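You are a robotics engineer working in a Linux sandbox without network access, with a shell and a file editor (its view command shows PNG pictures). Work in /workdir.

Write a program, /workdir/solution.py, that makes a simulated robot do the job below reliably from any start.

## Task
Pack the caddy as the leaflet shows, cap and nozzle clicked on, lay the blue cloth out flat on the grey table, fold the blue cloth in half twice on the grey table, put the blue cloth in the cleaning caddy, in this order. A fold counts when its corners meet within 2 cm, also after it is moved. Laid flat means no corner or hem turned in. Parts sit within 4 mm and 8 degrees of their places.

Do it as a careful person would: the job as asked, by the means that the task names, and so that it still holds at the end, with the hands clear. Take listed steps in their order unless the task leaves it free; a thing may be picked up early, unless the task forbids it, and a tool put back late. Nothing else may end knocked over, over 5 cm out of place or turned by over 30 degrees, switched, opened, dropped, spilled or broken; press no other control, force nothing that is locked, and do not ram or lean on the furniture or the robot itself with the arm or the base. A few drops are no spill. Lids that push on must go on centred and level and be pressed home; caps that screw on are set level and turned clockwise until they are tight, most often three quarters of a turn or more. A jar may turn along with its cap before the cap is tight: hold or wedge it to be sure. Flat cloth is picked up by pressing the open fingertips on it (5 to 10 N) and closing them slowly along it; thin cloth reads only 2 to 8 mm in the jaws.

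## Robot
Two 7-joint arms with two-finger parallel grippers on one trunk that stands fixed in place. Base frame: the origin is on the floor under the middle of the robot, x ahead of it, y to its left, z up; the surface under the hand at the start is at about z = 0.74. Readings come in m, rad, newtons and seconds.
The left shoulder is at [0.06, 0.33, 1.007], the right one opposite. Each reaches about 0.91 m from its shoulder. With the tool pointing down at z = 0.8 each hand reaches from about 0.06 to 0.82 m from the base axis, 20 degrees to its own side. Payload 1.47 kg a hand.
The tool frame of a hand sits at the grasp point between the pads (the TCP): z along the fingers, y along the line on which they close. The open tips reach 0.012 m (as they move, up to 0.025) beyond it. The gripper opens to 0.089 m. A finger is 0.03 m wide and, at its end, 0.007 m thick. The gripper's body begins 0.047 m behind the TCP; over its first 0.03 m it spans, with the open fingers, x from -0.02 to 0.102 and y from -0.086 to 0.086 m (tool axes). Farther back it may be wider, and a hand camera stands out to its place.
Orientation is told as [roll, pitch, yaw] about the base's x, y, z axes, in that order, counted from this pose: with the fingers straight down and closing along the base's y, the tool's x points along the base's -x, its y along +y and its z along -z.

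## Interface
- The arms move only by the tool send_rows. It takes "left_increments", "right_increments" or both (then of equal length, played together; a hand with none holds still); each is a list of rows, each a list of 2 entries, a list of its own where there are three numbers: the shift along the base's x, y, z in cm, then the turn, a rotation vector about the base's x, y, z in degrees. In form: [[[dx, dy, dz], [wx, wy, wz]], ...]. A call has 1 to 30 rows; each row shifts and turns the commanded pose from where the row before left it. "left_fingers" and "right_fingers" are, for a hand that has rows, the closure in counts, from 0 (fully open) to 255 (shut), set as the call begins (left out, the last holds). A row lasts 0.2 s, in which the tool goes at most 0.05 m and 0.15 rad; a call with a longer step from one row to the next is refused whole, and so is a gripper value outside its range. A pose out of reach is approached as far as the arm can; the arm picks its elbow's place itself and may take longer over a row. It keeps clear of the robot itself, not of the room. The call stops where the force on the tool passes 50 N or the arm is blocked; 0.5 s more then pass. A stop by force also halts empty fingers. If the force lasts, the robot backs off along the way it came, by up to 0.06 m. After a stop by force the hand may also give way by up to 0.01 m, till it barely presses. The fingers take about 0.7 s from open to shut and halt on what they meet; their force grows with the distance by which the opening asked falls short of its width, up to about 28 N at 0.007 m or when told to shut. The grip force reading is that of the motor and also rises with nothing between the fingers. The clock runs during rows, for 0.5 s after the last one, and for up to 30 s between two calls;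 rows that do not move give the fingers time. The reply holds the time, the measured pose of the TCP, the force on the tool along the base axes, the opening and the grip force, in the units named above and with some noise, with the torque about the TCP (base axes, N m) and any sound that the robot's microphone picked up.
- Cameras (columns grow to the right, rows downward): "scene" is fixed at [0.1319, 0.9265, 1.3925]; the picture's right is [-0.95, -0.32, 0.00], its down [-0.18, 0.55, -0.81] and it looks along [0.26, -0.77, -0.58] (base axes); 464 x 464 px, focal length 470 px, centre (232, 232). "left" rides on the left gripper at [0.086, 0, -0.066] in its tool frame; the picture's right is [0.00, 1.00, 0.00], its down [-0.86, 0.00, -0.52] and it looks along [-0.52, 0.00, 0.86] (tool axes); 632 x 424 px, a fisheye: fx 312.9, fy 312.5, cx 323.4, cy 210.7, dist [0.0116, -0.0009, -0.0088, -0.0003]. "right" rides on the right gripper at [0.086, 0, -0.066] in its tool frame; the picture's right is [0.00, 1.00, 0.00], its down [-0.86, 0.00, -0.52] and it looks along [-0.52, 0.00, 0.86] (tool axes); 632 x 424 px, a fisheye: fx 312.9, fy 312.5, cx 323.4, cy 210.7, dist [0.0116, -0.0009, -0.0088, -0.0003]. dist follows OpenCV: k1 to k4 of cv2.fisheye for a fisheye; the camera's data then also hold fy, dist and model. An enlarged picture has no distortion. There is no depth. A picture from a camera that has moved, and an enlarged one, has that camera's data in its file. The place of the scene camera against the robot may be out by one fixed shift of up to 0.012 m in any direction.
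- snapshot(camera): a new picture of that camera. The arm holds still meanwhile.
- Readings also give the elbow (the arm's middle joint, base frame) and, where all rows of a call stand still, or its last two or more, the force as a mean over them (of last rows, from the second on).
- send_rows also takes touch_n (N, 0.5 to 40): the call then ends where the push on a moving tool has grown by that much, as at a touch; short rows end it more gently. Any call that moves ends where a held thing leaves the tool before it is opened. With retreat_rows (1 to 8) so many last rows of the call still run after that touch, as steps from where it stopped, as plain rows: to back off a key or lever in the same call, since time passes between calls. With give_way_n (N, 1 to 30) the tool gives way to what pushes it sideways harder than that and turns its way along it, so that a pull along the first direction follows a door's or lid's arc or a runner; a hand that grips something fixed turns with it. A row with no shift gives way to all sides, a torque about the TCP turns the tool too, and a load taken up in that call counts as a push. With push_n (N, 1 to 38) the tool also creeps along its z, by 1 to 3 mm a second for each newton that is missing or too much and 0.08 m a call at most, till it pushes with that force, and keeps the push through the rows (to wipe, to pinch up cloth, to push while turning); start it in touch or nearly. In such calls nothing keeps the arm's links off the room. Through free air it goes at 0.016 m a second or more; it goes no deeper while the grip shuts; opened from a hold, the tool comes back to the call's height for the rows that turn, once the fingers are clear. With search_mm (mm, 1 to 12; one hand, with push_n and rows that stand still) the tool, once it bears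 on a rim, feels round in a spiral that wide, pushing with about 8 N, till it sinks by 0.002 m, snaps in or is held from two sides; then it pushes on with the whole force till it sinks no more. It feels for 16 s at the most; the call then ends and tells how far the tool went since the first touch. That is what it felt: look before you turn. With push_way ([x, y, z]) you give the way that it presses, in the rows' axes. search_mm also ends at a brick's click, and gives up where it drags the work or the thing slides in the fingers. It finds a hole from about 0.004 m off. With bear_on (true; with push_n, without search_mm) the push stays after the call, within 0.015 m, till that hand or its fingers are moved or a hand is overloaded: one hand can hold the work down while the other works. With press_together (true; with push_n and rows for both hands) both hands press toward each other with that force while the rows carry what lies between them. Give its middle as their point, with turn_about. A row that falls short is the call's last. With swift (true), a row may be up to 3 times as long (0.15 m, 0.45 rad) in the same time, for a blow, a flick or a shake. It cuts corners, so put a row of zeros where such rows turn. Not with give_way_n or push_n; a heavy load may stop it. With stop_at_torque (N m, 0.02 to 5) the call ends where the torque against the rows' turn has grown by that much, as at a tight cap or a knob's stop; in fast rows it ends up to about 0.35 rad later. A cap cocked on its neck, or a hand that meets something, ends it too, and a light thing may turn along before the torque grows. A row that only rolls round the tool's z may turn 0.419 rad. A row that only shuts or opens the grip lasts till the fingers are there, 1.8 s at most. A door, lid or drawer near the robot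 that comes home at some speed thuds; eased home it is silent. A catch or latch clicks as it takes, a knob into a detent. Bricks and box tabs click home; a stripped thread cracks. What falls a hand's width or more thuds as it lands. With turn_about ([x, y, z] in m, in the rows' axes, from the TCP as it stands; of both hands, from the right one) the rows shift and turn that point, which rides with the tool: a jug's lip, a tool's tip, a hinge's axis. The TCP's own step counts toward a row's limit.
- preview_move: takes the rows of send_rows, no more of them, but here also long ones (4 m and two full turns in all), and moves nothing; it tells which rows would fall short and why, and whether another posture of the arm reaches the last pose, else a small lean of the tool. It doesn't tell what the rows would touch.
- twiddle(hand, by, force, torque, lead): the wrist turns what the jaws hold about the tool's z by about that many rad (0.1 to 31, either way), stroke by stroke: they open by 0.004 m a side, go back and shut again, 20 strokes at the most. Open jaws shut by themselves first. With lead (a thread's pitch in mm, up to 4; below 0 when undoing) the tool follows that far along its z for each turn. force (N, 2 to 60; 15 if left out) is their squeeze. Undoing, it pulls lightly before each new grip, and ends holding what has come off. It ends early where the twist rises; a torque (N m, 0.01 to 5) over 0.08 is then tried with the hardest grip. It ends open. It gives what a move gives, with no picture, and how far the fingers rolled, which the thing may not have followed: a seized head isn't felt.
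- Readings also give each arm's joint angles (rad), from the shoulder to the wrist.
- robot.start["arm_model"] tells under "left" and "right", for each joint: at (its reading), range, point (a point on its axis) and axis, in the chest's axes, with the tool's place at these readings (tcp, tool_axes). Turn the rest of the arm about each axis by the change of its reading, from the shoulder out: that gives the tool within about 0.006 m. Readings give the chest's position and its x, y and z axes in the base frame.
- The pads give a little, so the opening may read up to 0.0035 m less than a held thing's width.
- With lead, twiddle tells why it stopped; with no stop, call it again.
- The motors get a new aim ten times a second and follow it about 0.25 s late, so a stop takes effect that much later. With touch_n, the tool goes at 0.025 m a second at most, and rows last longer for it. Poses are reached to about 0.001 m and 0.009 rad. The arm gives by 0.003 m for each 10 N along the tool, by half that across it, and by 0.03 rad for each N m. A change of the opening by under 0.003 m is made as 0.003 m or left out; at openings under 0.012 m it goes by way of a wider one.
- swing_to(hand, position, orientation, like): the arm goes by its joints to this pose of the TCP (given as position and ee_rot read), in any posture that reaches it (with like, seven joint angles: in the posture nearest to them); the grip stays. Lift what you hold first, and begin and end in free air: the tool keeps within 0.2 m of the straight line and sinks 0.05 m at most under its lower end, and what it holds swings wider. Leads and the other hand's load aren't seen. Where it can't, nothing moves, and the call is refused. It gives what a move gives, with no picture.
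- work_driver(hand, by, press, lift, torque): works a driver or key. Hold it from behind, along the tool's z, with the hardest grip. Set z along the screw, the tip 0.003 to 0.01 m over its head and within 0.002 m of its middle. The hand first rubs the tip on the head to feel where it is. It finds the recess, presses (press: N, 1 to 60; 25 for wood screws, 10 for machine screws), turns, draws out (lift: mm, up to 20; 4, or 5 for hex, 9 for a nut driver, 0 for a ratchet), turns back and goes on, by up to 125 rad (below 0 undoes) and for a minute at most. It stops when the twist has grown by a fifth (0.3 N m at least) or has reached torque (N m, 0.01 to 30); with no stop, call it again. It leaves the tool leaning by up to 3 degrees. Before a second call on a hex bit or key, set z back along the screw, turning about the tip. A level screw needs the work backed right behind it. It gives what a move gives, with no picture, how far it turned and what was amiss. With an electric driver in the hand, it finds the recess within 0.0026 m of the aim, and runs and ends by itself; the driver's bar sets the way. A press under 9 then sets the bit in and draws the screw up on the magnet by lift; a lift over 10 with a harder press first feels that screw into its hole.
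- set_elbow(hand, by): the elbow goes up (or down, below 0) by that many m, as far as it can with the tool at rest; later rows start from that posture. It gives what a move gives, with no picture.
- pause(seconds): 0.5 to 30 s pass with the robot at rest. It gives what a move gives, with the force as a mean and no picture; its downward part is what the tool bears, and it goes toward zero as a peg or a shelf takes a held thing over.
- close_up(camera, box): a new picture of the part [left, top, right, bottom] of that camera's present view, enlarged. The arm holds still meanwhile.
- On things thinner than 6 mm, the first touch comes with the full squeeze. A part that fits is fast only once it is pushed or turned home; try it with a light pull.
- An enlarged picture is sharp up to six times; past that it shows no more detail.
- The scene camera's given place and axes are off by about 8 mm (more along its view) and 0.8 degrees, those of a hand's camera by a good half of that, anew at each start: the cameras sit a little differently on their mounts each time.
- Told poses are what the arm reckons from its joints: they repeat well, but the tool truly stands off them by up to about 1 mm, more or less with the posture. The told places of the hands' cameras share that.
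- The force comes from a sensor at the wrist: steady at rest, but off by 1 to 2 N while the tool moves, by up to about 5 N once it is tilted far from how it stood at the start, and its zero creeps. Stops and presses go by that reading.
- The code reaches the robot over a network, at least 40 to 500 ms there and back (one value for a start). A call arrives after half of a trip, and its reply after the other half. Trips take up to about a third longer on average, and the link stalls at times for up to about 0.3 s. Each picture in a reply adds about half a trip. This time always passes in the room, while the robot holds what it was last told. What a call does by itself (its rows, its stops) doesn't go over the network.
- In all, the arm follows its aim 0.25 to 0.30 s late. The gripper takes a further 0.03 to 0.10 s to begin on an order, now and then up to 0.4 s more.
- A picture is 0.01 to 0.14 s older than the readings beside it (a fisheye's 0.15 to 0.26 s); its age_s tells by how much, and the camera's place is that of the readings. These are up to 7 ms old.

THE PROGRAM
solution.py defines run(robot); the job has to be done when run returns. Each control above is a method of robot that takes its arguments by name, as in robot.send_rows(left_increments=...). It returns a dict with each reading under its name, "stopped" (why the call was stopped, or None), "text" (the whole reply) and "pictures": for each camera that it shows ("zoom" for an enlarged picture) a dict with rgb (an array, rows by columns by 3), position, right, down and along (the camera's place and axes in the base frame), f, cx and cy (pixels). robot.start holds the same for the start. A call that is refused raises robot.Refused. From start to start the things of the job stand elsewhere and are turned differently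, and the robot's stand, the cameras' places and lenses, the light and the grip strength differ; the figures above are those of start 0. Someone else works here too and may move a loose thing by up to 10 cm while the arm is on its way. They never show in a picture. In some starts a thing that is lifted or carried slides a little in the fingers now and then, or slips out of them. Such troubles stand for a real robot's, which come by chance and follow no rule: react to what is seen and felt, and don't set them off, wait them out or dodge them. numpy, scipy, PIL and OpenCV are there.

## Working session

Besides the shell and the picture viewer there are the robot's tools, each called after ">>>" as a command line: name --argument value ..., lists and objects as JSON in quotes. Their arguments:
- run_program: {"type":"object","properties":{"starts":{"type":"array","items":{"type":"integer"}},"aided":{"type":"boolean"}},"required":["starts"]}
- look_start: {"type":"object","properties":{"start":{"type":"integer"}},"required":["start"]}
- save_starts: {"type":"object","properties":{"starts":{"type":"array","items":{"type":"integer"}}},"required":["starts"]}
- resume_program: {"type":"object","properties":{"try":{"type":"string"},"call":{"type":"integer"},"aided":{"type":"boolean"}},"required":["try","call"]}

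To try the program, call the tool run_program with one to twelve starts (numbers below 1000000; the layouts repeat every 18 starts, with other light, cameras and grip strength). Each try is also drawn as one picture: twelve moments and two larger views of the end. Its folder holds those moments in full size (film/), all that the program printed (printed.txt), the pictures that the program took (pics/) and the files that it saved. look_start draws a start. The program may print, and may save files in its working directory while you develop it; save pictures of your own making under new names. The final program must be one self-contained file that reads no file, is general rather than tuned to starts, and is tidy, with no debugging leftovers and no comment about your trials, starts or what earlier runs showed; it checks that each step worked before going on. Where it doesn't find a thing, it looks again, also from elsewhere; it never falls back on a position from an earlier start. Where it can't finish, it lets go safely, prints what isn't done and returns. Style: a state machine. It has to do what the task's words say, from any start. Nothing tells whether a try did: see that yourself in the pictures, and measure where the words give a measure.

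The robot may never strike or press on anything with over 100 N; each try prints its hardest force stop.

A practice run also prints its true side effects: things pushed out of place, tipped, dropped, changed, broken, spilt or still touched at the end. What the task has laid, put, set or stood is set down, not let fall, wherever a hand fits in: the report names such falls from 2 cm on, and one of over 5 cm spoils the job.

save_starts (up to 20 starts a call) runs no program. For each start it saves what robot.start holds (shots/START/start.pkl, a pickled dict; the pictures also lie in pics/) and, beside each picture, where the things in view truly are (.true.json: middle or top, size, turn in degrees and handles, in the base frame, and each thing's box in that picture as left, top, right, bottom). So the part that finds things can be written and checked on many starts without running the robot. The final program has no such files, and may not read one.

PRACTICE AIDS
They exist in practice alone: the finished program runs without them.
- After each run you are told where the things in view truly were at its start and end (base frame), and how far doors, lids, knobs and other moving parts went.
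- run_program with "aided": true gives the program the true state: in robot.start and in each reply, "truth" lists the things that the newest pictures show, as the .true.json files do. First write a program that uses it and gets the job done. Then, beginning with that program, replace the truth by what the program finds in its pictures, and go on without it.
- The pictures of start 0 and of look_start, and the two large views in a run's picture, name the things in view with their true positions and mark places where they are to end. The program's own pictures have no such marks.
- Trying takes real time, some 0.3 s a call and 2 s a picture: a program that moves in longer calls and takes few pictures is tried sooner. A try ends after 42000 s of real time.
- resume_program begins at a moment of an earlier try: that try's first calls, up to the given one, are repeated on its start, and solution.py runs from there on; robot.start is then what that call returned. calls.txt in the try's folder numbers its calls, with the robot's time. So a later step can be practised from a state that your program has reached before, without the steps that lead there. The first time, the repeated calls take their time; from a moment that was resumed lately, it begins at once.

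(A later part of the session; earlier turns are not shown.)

```bash
cd /workdir && cat src/a_base.py src/i_run.py
```

```text
"""Packs the cleaning caddy, lays the blue cloth out flat, folds it twice and puts it in the caddy.

The job is a state machine: each state is a method of Packer or Folder that acts, checks the outcome with the hands'
cameras or by feel, and returns the next state. Lengths are in metres and angles in radians unless told otherwise;
a pose is a pair (p, R) of the TCP's place and the tool's axes in the base frame.
"""
from collections import Counter
from dataclasses import dataclass, replace
from functools import cached_property
from itertools import product

import cv2
import numpy as np
from scipy.ndimage import gaussian_filter1d, maximum_filter1d
from scipy.spatial.transform import Rotation

HANDS = ("left", "right")
SIDE = {"left": 1, "right": -1}
UP = np.array([0.0, 0.0, 1.0])
TOOL_DOWN = np.diag([-1.0, 1.0, -1.0])
FULL_GAP = 0.0887
BOTH_OPEN = dict.fromkeys(HANDS, FULL_GAP)
TABLE, BOARD_TOP, CADDY_TOP, HOLE_FLOOR = 0.74, 0.758, 0.769, 0.745
NEAR_EDGE, FAR_EDGE = 0.2, 0.78


# ---------------------------------------------------------------- geometry

def unit(v):
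    v = np.asarray(v, float)
    return v / np.maximum(np.linalg.norm(v, axis=-1, keepdims=True), 1e-12)


def turn(rotvec):
    return cv2.Rodrigues(np.asarray(rotvec, float))[0]


def rotvec(matrix):
    return Rotation.from_matrix(matrix).as_rotvec()


def angle(a, b):
    return float(np.arccos(np.clip(unit(a) @ unit(b), -1.0, 1.0)))


def heading(azimuth):
    return np.array([np.cos(azimuth), np.sin(azimuth), 0.0])


def azimuth_of(v):
    return float(np.arctan2(v[1], v[0]))


def at_height(point, z):
    return np.array([point[0], point[1], z])


def tool_axes(camera_side, lean=0.0):
    """Fingers down with the camera towards that azimuth; a positive lean lifts the camera."""
    x = heading(camera_side)
    return np.column_stack([x, np.cross(-UP, x), -UP]) @ turn([0.0, lean, 0.0])


def tip_length(gap):
    """How far the fingertips reach beyond the TCP at that opening."""
    return float(np.sqrt(0.055 ** 2 - (gap / 2 - 0.008) ** 2) - 0.0289)


def other(hand):
    return "left" if hand == "right" else "right"


# ---------------------------------------------------------------- the arms

class Arm:
    """Kinematics of one arm, from the model that the robot hands out; it works on many poses at once."""

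    def __init__(self, start, hand):
        model = start["arm_model"][hand]
        chest, axes = np.array(start["chest position"]), np.array(start["chest axes"])
        self.zero = np.array(model["at"])
        self.points = np.array(model["point"]) @ axes + chest
        self.axes = unit(np.array(model["axis"]) @ axes)
        self.skews = np.cross(np.eye(3), self.axes[:, None])
        self.tcp = np.array(model["tcp"]) @ axes + chest
        self.tool = Rotation.from_matrix((np.array(model["tool_axes"]) @ axes).T).as_matrix()
        self.shoulder = self.points[0]
        self.low, self.high = np.array(model["range"]).T
        self.low[[3, 5]], self.high[5] = (0.7, -1.2), 2.7

    def forward(self, q):
        R, t = np.tile(np.eye(3), (len(q), 1, 1)), np.zeros((len(q), 3))
        points, axes = np.empty((2, len(q), 7, 3))
        for i, skew in enumerate(self.skews):
            points[:, i], axes[:, i] = R @ self.points[i] + t, R @ self.axes[i]
            by = (q[:, i] - self.zero[i])[:, None, None]
            R = R @ (np.eye(3) + np.sin(by) * skew + (1 - np.cos(by)) * skew @ skew)
            t = points[:, i] - R @ self.points[i]
        return R @ self.tcp + t, R @ self.tool, points, axes

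    def postures(self, p, R):
        """Joint angles for poses, with the elbow up and the wrist bent down; not a number where out of reach."""
        away = p - 0.25 * R[..., 2] - self.shoulder
        q = np.tile([0.0, 0.0, 0.0, 1.9, 0.0, 1.24, 0.0], (len(p), 1))
        q[:, 0] = np.arctan2(away[:, 1], away[:, 0])
        _, tool, _, axes = self.forward(q)
        across = unit(R[..., 1] - R[:, 2:, 1] * (R[..., 2] - UP) / np.minimum(R[:, 2:, 2] - 1, -0.1))
        q[:, 6] = np.arctan2((np.cross(tool[..., 1], across) * axes[:, 6]).sum(1), (tool[..., 1] * across).sum(1))
        todo = np.flatnonzero(np.linalg.norm(away, axis=1) < 0.73)
        solved = np.zeros(len(p), bool)
        for _ in range(20):
            if not len(todo):
                break
            tcp, tool, points, axes = self.forward(q[todo])
            error = np.c_[p[todo] - tcp, 0.25 * rotvec(R[todo] @ tool.transpose(0, 2, 1)), -0.05 * q[todo, 2]]
            J = np.dstack([np.cross(axes, tcp[:, None] - points), 0.25 * axes, 0 * axes[..., :1]])
            J[:, 2, 6] = 0.05
            step = np.linalg.solve(J @ J.transpose(0, 2, 1) + 2e-4 * np.eye(7), J @ error[..., None])[..., 0]
            q[todo] += step * np.minimum(1.0, 0.6 / (np.abs(step).max(1, keepdims=True) + 1e-9))
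            q[:, :6] = np.clip(q[:, :6], self.low[:6], self.high[:6])
            solved[todo] = np.abs(error[:, :6]).max(1) < 5e-4
            todo = todo[~solved[todo]]
        q[:, 6] = (q[:, 6] + np.pi) % (2 * np.pi) - np.pi
        return np.where(solved[:, None], q, np.nan)

    def posture(self, p, R):
        return self.postures(np.array([p], float), np.array([R]))[0]

    def track(self, q, path):
        """The postures that the arm passes through on rows, where it always moves its joints as little as it can."""
        postures = [q]
        for (p, R), share in product(path, (0.5, 1.0)):
            tcp, tool, points, axes = (a[0] for a in self.forward(postures[-1][None]))
            J = np.c_[np.cross(axes, tcp - points), axes]
            error = share * np.r_[p - tcp, rotvec(R @ tool.T)]
            postures.append(postures[-1] + J @ np.linalg.solve(J.T @ J + 1e-4 * np.eye(6), error))
        return np.array(postures)

    def elbow(self, q):
        return self.forward(q[None])[2][0, 3]

    def spine(self, q):
        """Points along the arm from the shoulder to the hand."""
        joints = self.forward(np.nan_to_num(q))[2]
        links = [np.linspace(joints[:, a], joints[:, b], 6, axis=1) for a, b in ((0, 3), (3, 5), (5, 6))]
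        return np.concatenate(links, 1)

    def slack(self, q):
        """Room left in the tightest joint, in rad; below zero where the pose can't be held."""
        return np.nan_to_num(np.minimum(q - self.low, self.high - q).min(-1), nan=-1.0)


class Body:
    """Moves the two arms and keeps the newest readings."""

    STEP, TURN = 0.048, 0.145

    def __init__(self, robot):
        self.robot = robot
        self.reading = robot.start
        self.arms = {hand: Arm(robot.start, hand) for hand in HANDS}

    def call(self, name, **arguments):
        reply = getattr(self.robot, name)(**arguments)
        if "left_position" in reply:
            self.reading = reply
        return reply

    def pose(self, hand):
        R = Rotation.from_euler("xyz", self.reading[hand + "_ee_rot"]).as_matrix() @ TOOL_DOWN
        return np.array(self.reading[hand + "_position"]), R

    def at(self, hand):
        return np.array(self.reading[hand + "_position"])

    def joints(self, hand):
        return np.array(self.reading[hand + "_joint angles"])

    def gap(self, hand):
        return self.reading[hand + "_finger_gap"]

    def grips(self, hand):
        return self.reading[hand + "_grip_force"] > 12

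    def force(self, hand):
        return np.array(self.reading[hand + "_force"])

    def has_bumped(self, hand):
        """Whether the last move ended against something in the room."""
        stopped = self.reading["stopped"] or ""
        return np.linalg.norm(self.force(hand)) > 12 or "force" in stopped or "outside" in stopped

    def follow(self, paths, gaps=None, **options):
        """Plays lists of poses, a row each; gaps sets the jaws' openings as it begins."""
        count = max(len(path) for path in paths.values())
        rows = {}
        for hand, path in paths.items():
            poses = [self.pose(hand)] + list(path) + [path[-1]] * (count - len(path))
            rows[hand] = [[(100 * (b[0] - a[0])).tolist(), np.degrees(rotvec(b[1] @ a[1].T)).tolist()]
                          for a, b in zip(poses, poses[1:])]
        for first in range(0, count, 30):
            arguments = {hand + "_increments": rows[hand][first:first + 30] for hand in rows}
            for hand, gap in (gaps or {}).items():
                arguments[hand + "_fingers"] = int(np.clip(round(255 * (1 - gap / FULL_GAP)), 0, 255))
            reply = self.call("send_rows", **arguments, **options)
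            if reply["stopped"]:
                break
        return reply

    def line(self, start, end, count):
        swing = rotvec(end[1] @ start[1].T)
        return [(start[0] + s * (end[0] - start[0]), turn(s * swing) @ start[1])
                for s in np.arange(1, count + 1) / count]

    def rows_needed(self, start, end, step):
        return max(1, int(np.ceil(max(np.linalg.norm(end[0] - start[0]) / step,
                                      np.linalg.norm(rotvec(end[1] @ start[1].T)) / self.TURN))))

    def through(self, routes, step=STEP):
        """Rows along straight legs through the given poses, the hands keeping pace leg by leg."""
        paths = {hand: [] for hand in routes}
        last = {hand: self.pose(hand) for hand in routes}
        for leg in range(max(len(route) for route in routes.values())):
            ends = {hand: route[min(leg, len(route) - 1)] for hand, route in routes.items()}
            ends = {hand: (np.asarray(p, float), last[hand][1] if R is None else R) for hand, (p, R) in ends.items()}
            count = max(self.rows_needed(last[hand], ends[hand], step) for hand in routes)
            for hand in routes:
                paths[hand] += self.line(last[hand], ends[hand], count)
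            last = ends
        return paths

    def rows_along(self, hand, poses, step=STEP):
        """Rows at an even pace along a chain of poses, keeping its sharp corners."""
        poses = [self.pose(hand)] + poses
        path, kept = [], poses[0]
        for pose, after in zip(poses[1:], poses[2:] + [None]):
            straight = after is not None and angle(pose[0] - kept[0], after[0] - pose[0]) < 0.5
            passed_by = straight and self.rows_needed(kept, after, step) == 1
            if not passed_by and not np.allclose(pose[0], kept[0], atol=1e-6):
                path, kept = path + self.line(kept, pose, self.rows_needed(kept, pose, step)), pose
        return path

    def move(self, hand, p, R=None, gap=None, step=STEP, **options):
        return self.follow(self.through({hand: [(p, R)]}, step), None if gap is None else {hand: gap}, **options)

    def still(self, hands, rows, gaps=None, **options):
        return self.follow({hand: [self.pose(hand)] * rows for hand in hands}, gaps, **options)

    def way_round(self, hand, p, R, pieces=10):
        """Poses on the way to a pose that keep the joints off their stops."""
        arm, now = self.arms[hand], self.joints(hand)
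        goal = arm.posture(p, R)
        if np.isnan(goal[0]):
            return self.line(self.pose(hand), (p, R), pieces)
        shares = np.arange(pieces + 1)[:, None] / pieces
        places, turns, _, _ = arm.forward(now + shares * (goal - now))
        places[:, 2] = self.at(hand)[2] + shares[:, 0] * (p[2] - self.at(hand)[2])
        return list(zip(places[1:-1], turns[1:-1])) + [(p, R)]

    def keeps_posture(self, hand, path):
        """Whether those rows leave the elbow up and the joints off their stops."""
        arm = self.arms[hand]
        passed, usual = arm.track(self.joints(hand), path), arm.posture(*path[-1])
        return np.isnan(usual[0]) or (np.abs(passed[4:, [0, 6]]).max(initial=0) < arm.high[0] - 0.02
                                      and arm.slack(passed[-1]) > min(0.15, arm.slack(usual) - 0.08)
                                      and arm.elbow(passed[-1])[2] > arm.elbow(usual)[2] - 0.1)

    def swing(self, hand, p, R):
        """Goes by the joints into the usual posture for a pose, and tells whether the robot would."""
        like, orientation = self.arms[hand].posture(p, R), Rotation.from_matrix(R @ TOOL_DOWN).as_euler("xyz")
        arguments = {"position": np.asarray(p).tolist(), "orientation": orientation.tolist(), "like": like.tolist()}
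        try:
            return not np.isnan(like[0]) and not self.call("swing_to", hand=hand, **arguments)["stopped"]
        except self.robot.Refused:
            return False

    def is_at(self, hand, p, R, within=0.003):
        now, turned = self.pose(hand)
        return np.linalg.norm(now - p) < within and np.linalg.norm(rotvec(R @ turned.T)) < 12 * within


def run(robot):
    job = Folder(robot)
    state = job.look_round
    try:
        while state is not None:
            state = state()
    except (GiveUp, robot.Refused) as reason:
        job.let_everything_go()
        print(f"Stopped: {reason}. Not done: {'; '.join(STEPS[job.steps_done:])}.")
```

```bash
cd /workdir && sed -n 1,300p src/g_pack.py
```

```text
# ---------------------------------------------------------------- moving about

class GiveUp(Exception):
    """The job can't be finished; the message says why."""


def overhead(x, y, z=1.16, lean=31):
    """The pose that has the hand's camera over that point; at the usual lean it looks straight down."""
    R = tool_axes(0.0, np.radians(lean))
    return np.array([x, y, z]) - R @ [0.086, 0, -0.066], R


def is_low(R):
    """Whether a hand turned like that sees what is before it at a grazing angle."""
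    return R[2, 2] > -0.62 or R[2, 0] < -0.3


LOAD_HEADROOM = 0.045
PARKED = {hand: (np.array([0.25, 0.64 * side, 1.02]), tool_axes(0.6 * side)) for hand, side in SIDE.items()}
LOOKOUTS = [(0.42, 0.33), (0.58, 0.2), (0.34, 0.0), (0.42, -0.4), (0.58, -0.15), (0.34, 0.47), (0.52, 0.5),
            (0.5, -0.58)]


class Worker:
    """What every stage of the job needs: safe travel, looking round, and a count of attempts."""

    def __init__(self, robot):
        self.body = Body(robot)
        self.cameras = Cameras(self.body)
        self.room = Room([arm.shoulder for arm in self.body.arms.values()])
        self.attempts = Counter()

    def attempt(self, what, limit):
        self.attempts[what] += 1
        if self.attempts[what] > limit:
            raise GiveUp(f"could not {what}")
        return self.attempts[what]

    def go(self, routes, step=Body.STEP, gap=None, **options):
        gaps = None if gap is None else dict.fromkeys(routes, gap)
        return self.body.follow(self.body.through(routes, step), gaps, **options)

    def shift(self, hands, shifts, step=Body.STEP, gap=None, **options):
        """Moves the hands through places that are given from where each of them is."""
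        routes = {hand: [(self.body.at(hand) + shift, None) for shift in shifts] for hand in hands}
        return self.go(routes, step, gap, **options)

    def route(self, hand, p, R, obstacles, load):
        """Poses from here to there, raised wherever the hand would pass too close over something; a load gets more
        room, since it may swing down between the pads."""
        way = [self.body.pose(hand)] + self.body.way_round(hand, p, R, 12)
        places, turns = (np.array(column) for column in zip(*way))
        points = np.concatenate(hand_shape(0.03, max(self.body.gap(hand), 0.03) if load is not None else FULL_GAP))
        points, headroom = (points, 0.02) if load is None else (np.r_[points, load], LOAD_HEADROOM)
        lifts = np.maximum(headroom - obstacles.clearance(places, turns, points, 0.02), 0)
        lifts = np.max([np.roll(np.pad(lifts, 1), by) for by in (-1, 0, 1)], axis=0)[1:-1]
        return list(zip(places + lifts[:, None] * UP, turns)) + [(p, R)]

    def change_posture(self, hand, p, R):
        """Lifts the hand well clear and swings the arm into its usual posture on the way to a pose."""
        def aloft(p, R):
            places = np.linspace(at_height(p, 1.02), [0.42, 0.25 * SIDE[hand], 1.02], 6)
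            arm = self.body.arms[hand]
            return places[np.minimum(arm.slack(arm.postures(places, np.array([R] * 6))), 0.25).argmax()], R

        here, turned = self.body.pose(hand)
        if here[2] < 1.0:
            rising = [(at_height(here, max(here[2], 0.93)), None), aloft(here, turned)]
            self.go({hand: rising})
        self.body.swing(hand, *aloft(p, R))

    def path_to(self, hand, p, R, obstacles, load):
        path = self.body.rows_along(hand, self.route(hand, p, R, obstacles, load)) + [(p, R)] * 2
        if self.body.keeps_posture(hand, path):
            return path
        self.change_posture(hand, p, R)
        return self.body.rows_along(hand, self.route(hand, p, R, obstacles, load)) + [(p, R)] * 2

    def travel(self, goals, load=None, but=(), gaps=None):
        """Takes hands to poses clear of everything known, and tells whether they got there."""
        away = {hand: goal for hand, goal in goals.items() if not self.body.is_at(hand, *goal)}
        gaps = gaps or {}
        paths = {hand: [goals[hand]] * 2 for hand, gap in gaps.items() if abs(self.body.gap(hand) - gap) > 0.003}
        if away:
            obstacles = Obstacles(self.room.heights(but))
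            paths |= {hand: self.path_to(hand, *goal, obstacles, load) for hand, goal in away.items()}
        if paths and self.body.follow(paths, {hand: gap for hand, gap in gaps.items() if hand in paths})["stopped"]:
            return False
        for hand, goal in goals.items():
            if not self.body.is_at(hand, *goal, 0.005) and self.body.is_at(hand, *goal, 0.03):
                self.body.move(hand, *goal)
        return all(self.body.is_at(hand, *goal, 0.005) for hand, goal in goals.items())

    def park(self, hand):
        if not self.body.is_at(hand, *PARKED[hand], 0.03):
            self.travel({hand: PARKED[hand]}, gaps={hand: FULL_GAP})

    def look_down_on(self, x, y):
        hand = "left" if y >= 0 else "right"
        if SIDE[hand] * self.body.at(other(hand))[1] > -0.3 or abs(y) < 0.1:
            self.park(other(hand))
        self.travel({hand: overhead(x, y)}, gaps={hand: FULL_GAP})
        return self.cameras.look(hand)

    def see_slab(self, slab, view, hidden=False):
        """Finds the caddy or the board anew in a wide view; what is packed in the caddy moves with it."""
        rough = spot_slab(slab, view, self.room)
        laid = fit_slab(rough, view, self.room.hides(view) | hidden)
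        if rough.score > 0.45 and laid.score > 0.55:
            self.room.lay(laid)
        return rough.score > 0.45 and laid.score > 0.55

    def confirm_slab(self, slab, view, hidden):
        """Tells whether a view shows the caddy or the board about where it was, and notes its exact place."""
        laid = fit_slab(self.room.slabs[slab], view, self.room.hides(view) | hidden)
        if laid.score > 0.55:
            self.room.lay(laid)
        return laid.score > 0.55

    def push_board(self, side, costs, distance):
        """Pushes against one of the board's long sides with the shut fingers of the left hand, at the best of those
        places along it."""
        board, arm, ways = self.room.slabs[BOARD], self.body.arms["left"], list(product(costs, (1, -1)))
        p = np.array([at_height(board.place([side * 0.064, along, 0]), TABLE + 0.032) for along, _ in ways])
        R = np.array([tool_axes(board.yaw + flip * np.pi / 2) for _, flip in ways])
        clear = Obstacles(self.room.heights()).clearance(p, R, np.concatenate(hand_shape(0, 0)), 0.0025) > 0
        best = np.argmax(np.minimum(arm.slack(arm.postures(p, R)), 0.3) + clear - [costs[along] for along, _ in ways])
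        p, R, push = p[best], R[best], -side * heading(board.yaw)
        self.park("right")
        if not self.travel({"left": (p + 0.035 * UP, R)}, gaps={"left": 0}):
            return
        if not self.body.move("left", p, R, step=0.005, touch_n=4)["stopped"]:
            self.body.move("left", p + distance * push, R, step=0.005, touch_n=15)
        self.go({"left": [(p, R), (p + 0.06 * UP, R)]})

    def see_parts(self, view):
        """Notes where the loose parts are, and gives all their sightings. A standing brush hardly shows from above,
        so the board's hole counts as a sighting of it, to be checked from close by like any other."""
        found = [matches[0] for matches in sightings(set(PARTS) - self.room.packed, view, self.room)]
        if BOARD in self.room.slabs and not self.attempts["carry the brush"]:
            in_hole = at_height(self.room.slabs[BOARD].centre, HOLE_FLOOR + BRUSH.length / 2)
            found.append(Placed(BRUSH, in_hole, UP, 0.48))
        for placed in sorted(found, key=lambda placed: merit(placed) - self.room.doubt(placed)):
            if merit(placed) - self.room.doubt(placed) > 0.3:
                self.room.parts[placed.part] = placed
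        return found


# ---------------------------------------------------------------- packing the caddy

STEM_PROBES = 0.0012 * np.array([(0, 0), (-2, 0), (2, 0), (-1, 1.7), (1, -1.7), (-1, -1.7), (1, 1.7), (-4, 0), (4, 0),
                                 (-6, 0), (6, 0), (-3, 1.7), (-3, -1.7), (3, 1.7), (3, -1.7), (-8, 0), (8, 0)])


class Packer(Worker):
    """The states that take the five parts to their places, in the leaflet's order."""

    def __init__(self, robot):
        super().__init__(robot)
        self.part = self.trip = self.held = None
        self.failed, self.false_leads, self.clicked = [], [], False

    def look_round(self):
        """Learns how the cameras sit and finds the caddy, the board, the parts and the cloth."""
        self.travel({hand: overhead(0.57, 0.22 * side) for hand, side in SIDE.items()}, gaps=BOTH_OPEN)
        far = {hand: self.cameras.calibrate(hand) for hand in HANDS}
        self.travel({"left": overhead(*LOOKOUTS[0]), "right": overhead(*LOOKOUTS[3])})
        near = {hand: self.cameras.look(hand) for hand in HANDS}
        for slab, hand in ((CADDY, "right"), (BOARD, "left")):
            any(self.see_slab(slab, view) for view in (near[hand], far[hand], far[other(hand)]))
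        for view in (*near.values(), *far.values()):
            self.room.see_cloth(view)
        self.see_parts(far["left"])
        self.see_parts(near["left"])
        return self.next_part if CADDY in self.room.slabs else self.find_caddy

    def find_caddy(self):
        x, y = LOOKOUTS[(2 + self.attempt("find the caddy", 6)) % len(LOOKOUTS)]
        return self.next_part if self.see_slab(CADDY, self.look_down_on(x, y)) else self.find_caddy

    def next_part(self):
        part = next((part for part in PARTS if part not in self.room.packed), None)
        if part is not self.part:
            self.part, self.failed, self.false_leads = part, [], []
        if part is None:
            return self.after_packing
        return self.reach_for_part if part is SPRAY and part in self.room.parts else self.find_part

    def find_part(self):
        """Looks from above, first near where the part was last seen and then from elsewhere."""
        last = self.room.parts.get(self.part)
        near = np.array(LOOKOUTS[0]) if last is None else last.centre[:2]
        self.attempt(f"find the {self.part.name}", 8)

        def promise(placed):
            misled = sum(np.linalg.norm((placed.centre - lead)[:2]) < 0.02 for lead in self.false_leads)
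            return merit(placed) - 0.2 * misled

        for x, y in sorted(LOOKOUTS, key=lambda lookout: np.linalg.norm(lookout - near)):
            view = self.look_down_on(x, y)
            self.see_slab(BOARD if y > 0 else CADDY, view)
            self.room.see_cloth(view)
            leads = [placed for placed in self.see_parts(view) if placed.part is self.part and promise(placed) > 0.33]
            if leads:
                self.room.parts[self.part] = max(
                    leads, key=lambda placed: promise(placed) - min(np.linalg.norm(placed.centre[:2] - near), 0.3))
                return self.reach_for_part
        self.false_leads = []
        return self.find_part

    def see_seated(self, view):
        """The part at its place in the caddy, if that is what the picture shows."""
        self.confirm_slab(CADDY, view, seat_of(self.part, self.room).cover(view))
        seen = fit_outline(seat_of(self.part, self.room), view, np.eye(3) / 0.003, np.eye(3)[:2] / 0.02,
                           floor=CADDY_TOP + 0.003)
        return seen if seen.score > 0.4 and self.is_seated(seen) else None

    def see_part(self, hand, expected):
        """The exact place of the part, looked for where it should be and then in the whole view."""
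        def promise(place):
            placed, rough_score = place
            return placed.score + 1.5 * rough_score - 2.5 * min(np.linalg.norm(placed.centre - expected.centre), 0.1)

        for points in (expected.rings(), None):
            view = self.cameras.look(hand, points, 0.025)
            if np.linalg.norm(expected.centre - seat_of(self.part, self.room).centre) < 0.045:
                seen = self.see_seated(view)
                if seen is not None:
                    return seen
            rivals = {self.part, CAP} if self.part is SPRAY else {self.part}
            leads = [m for m in sightings(rivals, view, self.room, expected.centre) if m[0].part is self.part]
            leads = leads[:3] + [by_edges(expected, view, self.room)] * (points is not None)
            places = [(pin_down(matches, view, self.room), matches[0].score) for matches in leads if matches]
            best, _ = max(places, key=promise, default=(replace(expected, score=0.0), 0))
            if self.part is BRUSH:
                best = self.see_brush_askew(best, expected, view) or best
            if best.score > self.part.fair_fit:
                self.see_surroundings(view, best)
                return best if points is not None else replace(best, score=0.0)
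        return None

    def see_brush_askew(self, best, expected, view):
        """The brush as it leans in the board's or the caddy's hole, unless the best fit has it upright in there."""
        for slab, own in ((BOARD, np.zeros(3)), (CADDY, [*HOLES[BRUSH][:2], 0])):
            laid = self.room.slabs.get(slab)
            near = laid is not None and np.linalg.norm((laid.place(own) - expected.centre)[:2]) < 0.04
            if near and self.confirm_slab(slab, view, best.cover(view)):
                hole = self.room.slabs[slab].place(own)
                if best.score > BRUSH.fair_fit and best.tilt < 0.1 and np.linalg.norm((best.centre - hole)[:2]) < 0.005:
                    return None
                askew = askew_in(hole, BRUSH, view)
                return askew if askew.score > best.score - 0.03 and askew.tilt > 0.1 else None
        return None

    def see_surroundings(self, view, seen):
        """Sets right what a close view of a part shows of the board and of the other loose parts."""
        if BOARD in self.room.slabs:
            self.confirm_slab(BOARD, view, seen.cover(view))
        for part in set(self.room.parts) - self.room.packed - {seen.part}:
            if ruled_out(self.room.parts[part], view, seen):
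                del self.room.parts[part]

    def plan(self):
        patience = 1 - min(self.attempts[f"move the {self.part.name} on"], 3) / 3
        return Planner(self.body, self.room, self.part, self.failed).plan(self.room.parts[self.part], patience)

    def reach_for_part(self):
        """Brings a hand before the part and has a close look; goes on when the plan still holds after it."""
        self.attempt(f"reach the {self.part.name}", 16)
        expected, trip = self.room.parts[self.part], self.plan()
        if trip is None:
            hand = "left" if expected.centre[1] > 0 else "right"
            goal = self.viewpoint(hand, expected.centre)
        else:
            hand, goal = trip.hand, (stand_off(trip.pick.p, trip.pick.R), trip.pick.R)
        self.park(other(hand))
        if not self.travel({hand: goal}, gaps={hand: FULL_GAP}) and trip is not None:
            self.failed.append((hand, trip.pick.p, trip.pick.R))
            return self.reach_for_part
        seen = self.see_part(hand, expected)
        if seen is None:
            self.false_leads.append(expected.centre)
            self.failed += [(hand, trip.pick.p, trip.pick.R)] if trip else []
            return self.find_part
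        self.room.parts[self.part] = seen
        if seen.score:
            self.false_leads = [lead for lead in self.false_leads if np.linalg.norm((lead - seen.centre)[:2]) > 0.02]
        if self.is_seated(seen):
            return self.note_packed
        self.trip = self.plan()
        if self.trip is None:
            return self.make_room if seen.score else self.reach_for_part
        pick = self.trip.pick
        is_before = self.trip.hand == hand and self.body.is_at(hand, stand_off(pick.p, pick.R), pick.R, 0.035)
        ready = seen.score and is_before
        return self.grasp_part if ready else self.reach_for_part

    def viewpoint(self, hand, point):
```

```bash
cd /workdir && sed -n 300,600p src/g_pack.py
```

```text
    def viewpoint(self, hand, point):
        """An easy pose from which the hand's camera has that point near the middle of its picture."""
        arm = self.body.arms[hand]
        R = np.array([tool_axes(azimuth, lean) for azimuth in np.arange(12) * np.pi / 6 for lean in (0.15, 0.5)])
        p = at_height(point, max(point[2], TABLE + 0.03)) - 0.12 * R[..., 2]
        q = arm.postures(p, R)
        effort = np.nan_to_num(np.abs(q - self.body.joints(hand)).sum(1))
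        best = np.argmax(np.minimum(arm.slack(q), 0.4) - 0.02 * effort)
        return p[best], R[best]

    def make_room(self):
        """Pushes the board a little away from a part that lies too close to it for a finger."""
        placed, board = self.room.parts[self.part], self.room.slabs.get(BOARD)
        self.attempt(f"get at the {self.part.name}", 3)
        beside = board is not None and (np.abs(board.own(placed.centre)[:2]) < BOARD.outline[2, :2] + 0.05).all()
        if not beside or placed.centre[2] - placed.part.rise(placed.axis) > TABLE + 0.006:
            return self.find_part
        x, y, _ = board.own(placed.centre)
        places = [y + way * (placed.part.length / 2 + apart) for way, apart in product((-1, 1), (0.025, 0.05))]
        self.push_board(np.sign(x), {along: abs(along - y) + 5 * along ** 2 for along in places}, 0.034)
        return self.find_part

    def is_seated(self, placed):
        seat = seat_of(placed.part, self.room)
        return np.linalg.norm(placed.centre - seat.centre) < 0.005 and angle(placed.axis, seat.axis) < 0.12

    def holds_part(self):
        width = self.trip.grip.width(self.part)
        return 0.7 * width < self.body.gap(self.trip.hand) < width + 0.003

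    def grasp_part(self):
        hand, pick, placed = self.trip.hand, self.trip.pick, self.room.parts[self.part]
        self.attempt(f"pick up the {self.part.name}", 9)
        before = pick.p - 0.03 * pick.R[:, 2]
        self.go({hand: [(stand_off(pick.p, pick.R), pick.R), (before, None)]}, 0.015, pick.opening)
        self.body.move(hand, pick.p, pick.R, step=0.005, touch_n=4)
        if self.body.is_at(hand, pick.p, pick.R, 0.0025):
            self.body.still([hand], 1, {hand: 0})
            if self.holds_part():
                p, R = self.body.pose(hand)
                self.held = Placed(self.part, (placed.centre - p) @ R * [1, 0, 1], unit(placed.axis @ R * [1, 0, 1]))
                return self.carry_part
        self.failed.append((hand, pick.p, pick.R))
        self.let_go(hand, pick.opening)
        return self.reach_for_part

    def let_go(self, hand, opening):
        p, R = self.body.pose(hand)
        self.body.still([hand], 1, {hand: opening})
        self.go({hand: [(p - 0.03 * R[:, 2], R), (stand_off(p, R, 0.01), R)]}, 0.015)

    def in_hand(self):
        p, R = self.body.pose(self.trip.hand)
        return Placed(self.part, p + R @ self.held.centre, R @ self.held.axis)

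    def pose_for(self, target, R):
        """The tool pose, turned as little as may be from R, that has the held part at the target."""
        axis = R @ self.held.axis
        R = turn(unit(np.cross(axis, target.axis)) * angle(axis, target.axis)) @ R
        return target.centre - R @ self.held.centre, R

    def carry_to(self, p, R):
        return self.travel({self.trip.hand: (p, R)}, self.held.rings(8).reshape(-1, 3), but=(self.part,))

    def carry_part(self):
        """Takes the part before its seat or over its stopover; a low hand first has a look at the seat from above."""
        trip, hand = self.trip, self.trip.hand
        self.attempt(f"carry the {self.part.name}", 14)
        if trip.final and is_low(trip.place.R):
            camera_side = azimuth_of(np.cross(UP, trip.place.R[:, 1]))
            R = np.array([tool_axes(camera_side, lean) for lean in (0.35, 0.1, -0.15, -0.35)])
            mouth, arm = trip.target.at(ENTRY[self.part]), self.body.arms[hand]
            p = mouth - R @ [0.05, 0, 0.12]
            steepest = np.minimum(arm.slack(arm.postures(p, R)), 0.08).argmax()
            arrived = self.carry_to(p[steepest], R[steepest])
            if arrived and self.holds_part() and not self.see_seat(self.cameras.look(hand, mouth, 0.075)):
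                return self.find_seat
        target = seat_of(self.part, self.room) if trip.final else trip.target
        p, R = self.pose_for(target, trip.place.R)
        goal = stand_off(p, R, ENTRY[self.part] + 0.02) if trip.final else p + LOAD_HEADROOM * UP
        arrived = self.holds_part() and self.carry_to(goal, R)
        if not self.holds_part():
            return self.part_dropped
        if not arrived:
            self.failed.append((hand, trip.place.p, trip.place.R))
            return self.replan_carry(well_held=not self.body.has_bumped(hand))
        return self.aim_part if trip.final else self.set_part_down

    def replan_carry(self, well_held=True):
        """Finds another end for the trip; a part that is badly held or won't go in is put down, to be taken afresh."""
        to_seat = well_held and self.attempts[f"seat the {self.part.name}"] % 3 != 2 and self.base_is_packed()
        trip = Planner(self.body, self.room, self.part, self.failed).onward(self.trip, to_seat)
        if trip is None:
            raise GiveUp(f"found nowhere to put the {self.part.name}")
        self.trip = trip
        return self.carry_part

    def base_is_packed(self):
        return self.part not in BASES or BASES[self.part][0] in self.room.packed

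    def part_dropped(self):
        below = at_height(self.in_hand().centre, TABLE + self.part.radius)
        self.room.parts[self.part] = Placed(self.part, below, heading(0))
        self.false_leads, self.held = [], None
        return self.find_part

    def feel_down(self, hand, p, R):
        """Lowers the hand towards a pose till it meets something, and tells how far above the pose that was."""
        self.body.move(hand, p - 0.002 * UP, R, step=0.003, touch_n=3)
        return self.body.at(hand)[2] - p[2]

    def press(self, hand, force, rows, **options):
        """Bears down with that force, and notes the click of a part that goes home."""
        reply = self.body.still([hand], rows, push_n=force, push_way=[0, 0, -1], **options)
        self.clicked |= any(sound in reply["text"] for sound in ("snap", "click"))

    def set_part_down(self):
        hand, target = self.trip.hand, self.trip.target
        self.attempts[f"move the {self.part.name} on"] += 1
        p, R = self.pose_for(target, self.trip.place.R)
        landed = self.body.move(hand, p + 0.012 * UP, R, step=0.005, touch_n=7)["stopped"]
        if not landed and self.feel_down(hand, p, R) < -0.0015:
            self.press(hand, 2, 2)
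        self.release()
        return self.reach_for_part if self.base_is_packed() else self.next_part

    def release(self):
        self.room.parts[self.part], self.held = self.in_hand(), None
        self.let_go(self.trip.hand, self.trip.place.opening)

    def see_held(self, view):
        """Finds how the part sits in the fingers by now: it can only have slid and turned along the pads."""
        (p, R), expected = view.tool, self.in_hand()
        turns = np.array([R[:, 1] / 0.002, np.cross(expected.axis, R[:, 1]) / 0.015])
        seen = fit_outline(expected, view, R.T / [[0.0015], [0.0002], [0.0015]], turns)
        if seen.score > 0.45:
            self.held = Placed(self.part, (seen.centre - p) @ R, seen.axis @ R)
        return seen

    def see_seat(self, view):
        """Finds the caddy, or the bottle that takes the part, where it was expected."""
        in_place = self.confirm_slab(CADDY, view, self.in_hand().cover(view))
        if self.part not in BASES:
            return in_place
        base = fit_outline(self.room.parts[BASES[self.part][0]], view, UP[None] / 0.0005, np.eye(3)[:2] / 0.01,
                           floor=CADDY_TOP + 0.003, hidden=self.in_hand().cover(view))
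        if base.score > 0.5:
            self.room.parts[base.part] = base
        return base.score > 0.5 or in_place and shows_shoulder(base, view)

    def aim_part(self):
        """Looks at the part in the hand and at its seat, which may have been moved meanwhile."""
        hand, seat = self.trip.hand, seat_of(self.part, self.room)
        view = self.cameras.look(hand, np.concatenate([seat.rings(), self.in_hand().rings()]), 0.035)
        if self.see_held(view).score < 0.3 and self.part is CAP and wrong_way_round(self.in_hand(), view):
            return self.replan_carry(well_held=False)
        return self.seat_part if is_low(view.tool[1]) or self.see_seat(view) else self.find_seat

    def find_seat(self):
        """Looks for the caddy from high up, past the held part; a bottle that has left it is no longer packed."""
        hand, tries = self.trip.hand, self.attempt(f"see where the {self.part.name} goes", 6)
        x, y = self.room.slabs[CADDY].centre[:2] + [-0.09, 0.07 * SIDE[hand] * (1 - tries % 2)]
        self.carry_to(*overhead(x, y, 1.2))
        view = self.cameras.look(hand)
        base, hidden = BASES[self.part][0] if self.part in BASES else None, self.in_hand().cover(view)
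        found = self.see_slab(CADDY, view, hidden) or self.confirm_slab(CADDY, view, hidden)
        if found and base and not shows_shoulder(self.room.parts[base], view):
            self.room.packed.discard(base)
        return self.replan_carry if self.holds_part() else self.part_dropped

    def seat_part(self):
        """Feels the part into its place, searching round where it lands on the rim, and presses a push fit home."""
        hand, seat, entry = self.trip.hand, seat_of(self.part, self.room), ENTRY[self.part]
        tries, pushed_on = self.attempt(f"seat the {self.part.name}", 7), self.part in BASES
        p, R = self.pose_for(seat, self.trip.place.R)
        above = p + (entry + 0.008) * UP
        self.go({hand: [(above + 0.008 * UP, R), (above, None), (above, None)]}, 0.02)
        if not self.holds_part():
            return self.part_dropped

        def on_rim():
            return not self.clicked and self.body.at(hand)[2] - p[2] > 0.7 * entry

        self.clicked = False
        if self.part is NOZZLE:
            met = self.find_stem(hand, p, R)
        else:
            met = self.feel_down(hand, p, R) > -0.0012 or not pushed_on
        if met and self.part is NOZZLE:
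            self.push_home(hand)
        if met and (on_rim() or self.part is NOZZLE and not self.clicked):
            self.press(hand, 36 if pushed_on else 8, 3, search_mm=5)
        if met and pushed_on:
            self.push_home(hand)
        elif met and self.body.at(hand)[2] - p[2] > 0.0015:
            self.press(hand, 5, 2)
        if not met or on_rim():
            self.body.move(hand, above + 0.015 * UP, R, step=0.01)
            self.failed += [(hand, self.trip.place.p, self.trip.place.R)] * (tries > 1)
            return self.find_seat
        self.release()
        return self.check_seat

    def find_stem(self, hand, p, R):
        """Touches down round the aim till the nozzle sinks deeper at some places than at others, and leaves it at the
        middle of those: only there is its mouth over the stem. Pushed anywhere else, it would tip in the fingers."""
        def touch(place):
            z = p[2] + max(ENTRY[NOZZLE], *heights) + 0.004
            self.go({hand: [(at_height(self.body.at(hand), z), R), (at_height(place, z), R)]})
            return self.feel_down(hand, place, R)

        forward = unit(at_height(R[:, 2] + 0.1 * R[:, 0], 0))
        todo = list(p + STEM_PROBES @ [forward, np.cross(UP, forward)])
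        places, heights = [], []
        while todo and np.ptp(heights or 0) < 0.0012:
            place = todo.pop(0)
            height = touch(place) if heights else self.feel_down(hand, place, R)
            if height > 0.004:
                places, heights = places + [place], heights + [height]
            elif heights:
                todo = [other_place for other_place in todo if np.linalg.norm(other_place - place) > 0.007]
            else:
                return False
        deep = np.array(places)[np.array(heights) <= max(min(heights), max(heights) - 0.0009)]
        return np.allclose(deep, place) or touch(deep.mean(0)) > 0.004

    def push_home(self, hand):
        """Pushes hard unless the part has clicked already, and takes the load off again."""
        if not self.clicked:
            self.press(hand, 37, 6)
        if self.body.force(hand)[2] > 5:
            self.press(hand, 2, 2)

    def check_seat(self):
        """Looks whether the part is in its place; for a push fit it is the click that counts."""
        hand, seat = self.trip.hand, seat_of(self.part, self.room)
        self.body.still([hand], 1, {hand: FULL_GAP})
        seen = self.see_seated(self.cameras.look(hand, seat.rings(), 0.04))
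        if seen is None and self.part not in BASES:
            return self.reach_for_part
        self.room.parts[self.part] = seen or seat_of(self.part, self.room)
        return self.note_packed

    def note_packed(self):
        if self.part in BASES and not self.clicked:
            return self.press_home
        self.room.packed.add(self.part)
        self.clicked = False
        return self.next_part

    def press_home(self):
        """Sets a part that hasn't clicked yet upright between the pads, from two sides, and presses on its top."""
        hand, seat, arm = "right", seat_of(self.part, self.room), self.body.arms["right"]
        self.attempt(f"click the {self.part.name} on", 4)
        R = np.array([tool_axes(azimuth) for azimuth in np.arange(12) * np.pi / 6])
        width = 2 * self.part.radius
        p = seat.at(0.006) + tip_length(width) * UP
        slack = arm.slack(arm.postures(np.array([p] * 12), R))
        best = np.argmax(np.min([np.roll(slack, by) for by in range(4)], axis=0))
        self.park("left")
        self.body.move(hand, self.body.at(hand) + 0.02 * UP)
        if not self.travel({hand: (p + 0.06 * UP, R[best])}, gaps={hand: FULL_GAP}):
            return self.reach_for_part
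        for turned, last in ((R[best], False), (R[best - 3], True)):
            self.body.move(hand, p + 0.06 * UP, turned)
            if not self.body.move(hand, p + 0.004 * UP, turned, step=0.005, touch_n=4)["stopped"]:
                self.body.still([hand], 1, {hand: 0})
            is_there = abs(self.body.gap(hand) - width) < 0.004
            if is_there and last:
                self.press(hand, 18, 3)
                self.press(hand, 2, 2)
            self.let_go(hand, FULL_GAP)
            if not is_there:
                return self.find_base
        p = seat.at(self.part.length) + tip_length(0) * UP + 0.0035 * turned[:, 1] * (self.part is NOZZLE)
        self.body.move(hand, p + 0.025 * UP, gap=0, step=0.002)
        if self.feel_down(hand, p - 0.003 * UP, turned) > 0:
            self.push_home(hand)
            self.clicked |= abs(self.body.at(hand)[2] - p[2]) < 0.0015
        self.body.move(hand, p + 0.04 * UP, turned, step=0.02)
        self.trip = replace(self.trip, hand=hand)
        return self.check_seat

    def find_base(self):
        """The fingers didn't find the part on its bottle: either the caddy has been moved, or the part has come off."""
        before = seat_of(self.part, self.room).centre
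        self.see_slab(CADDY, self.look_down_on(*before[:2]))
        moved = np.linalg.norm(seat_of(self.part, self.room).centre - before) > 0.005
        return self.press_home if moved else self.find_part
```

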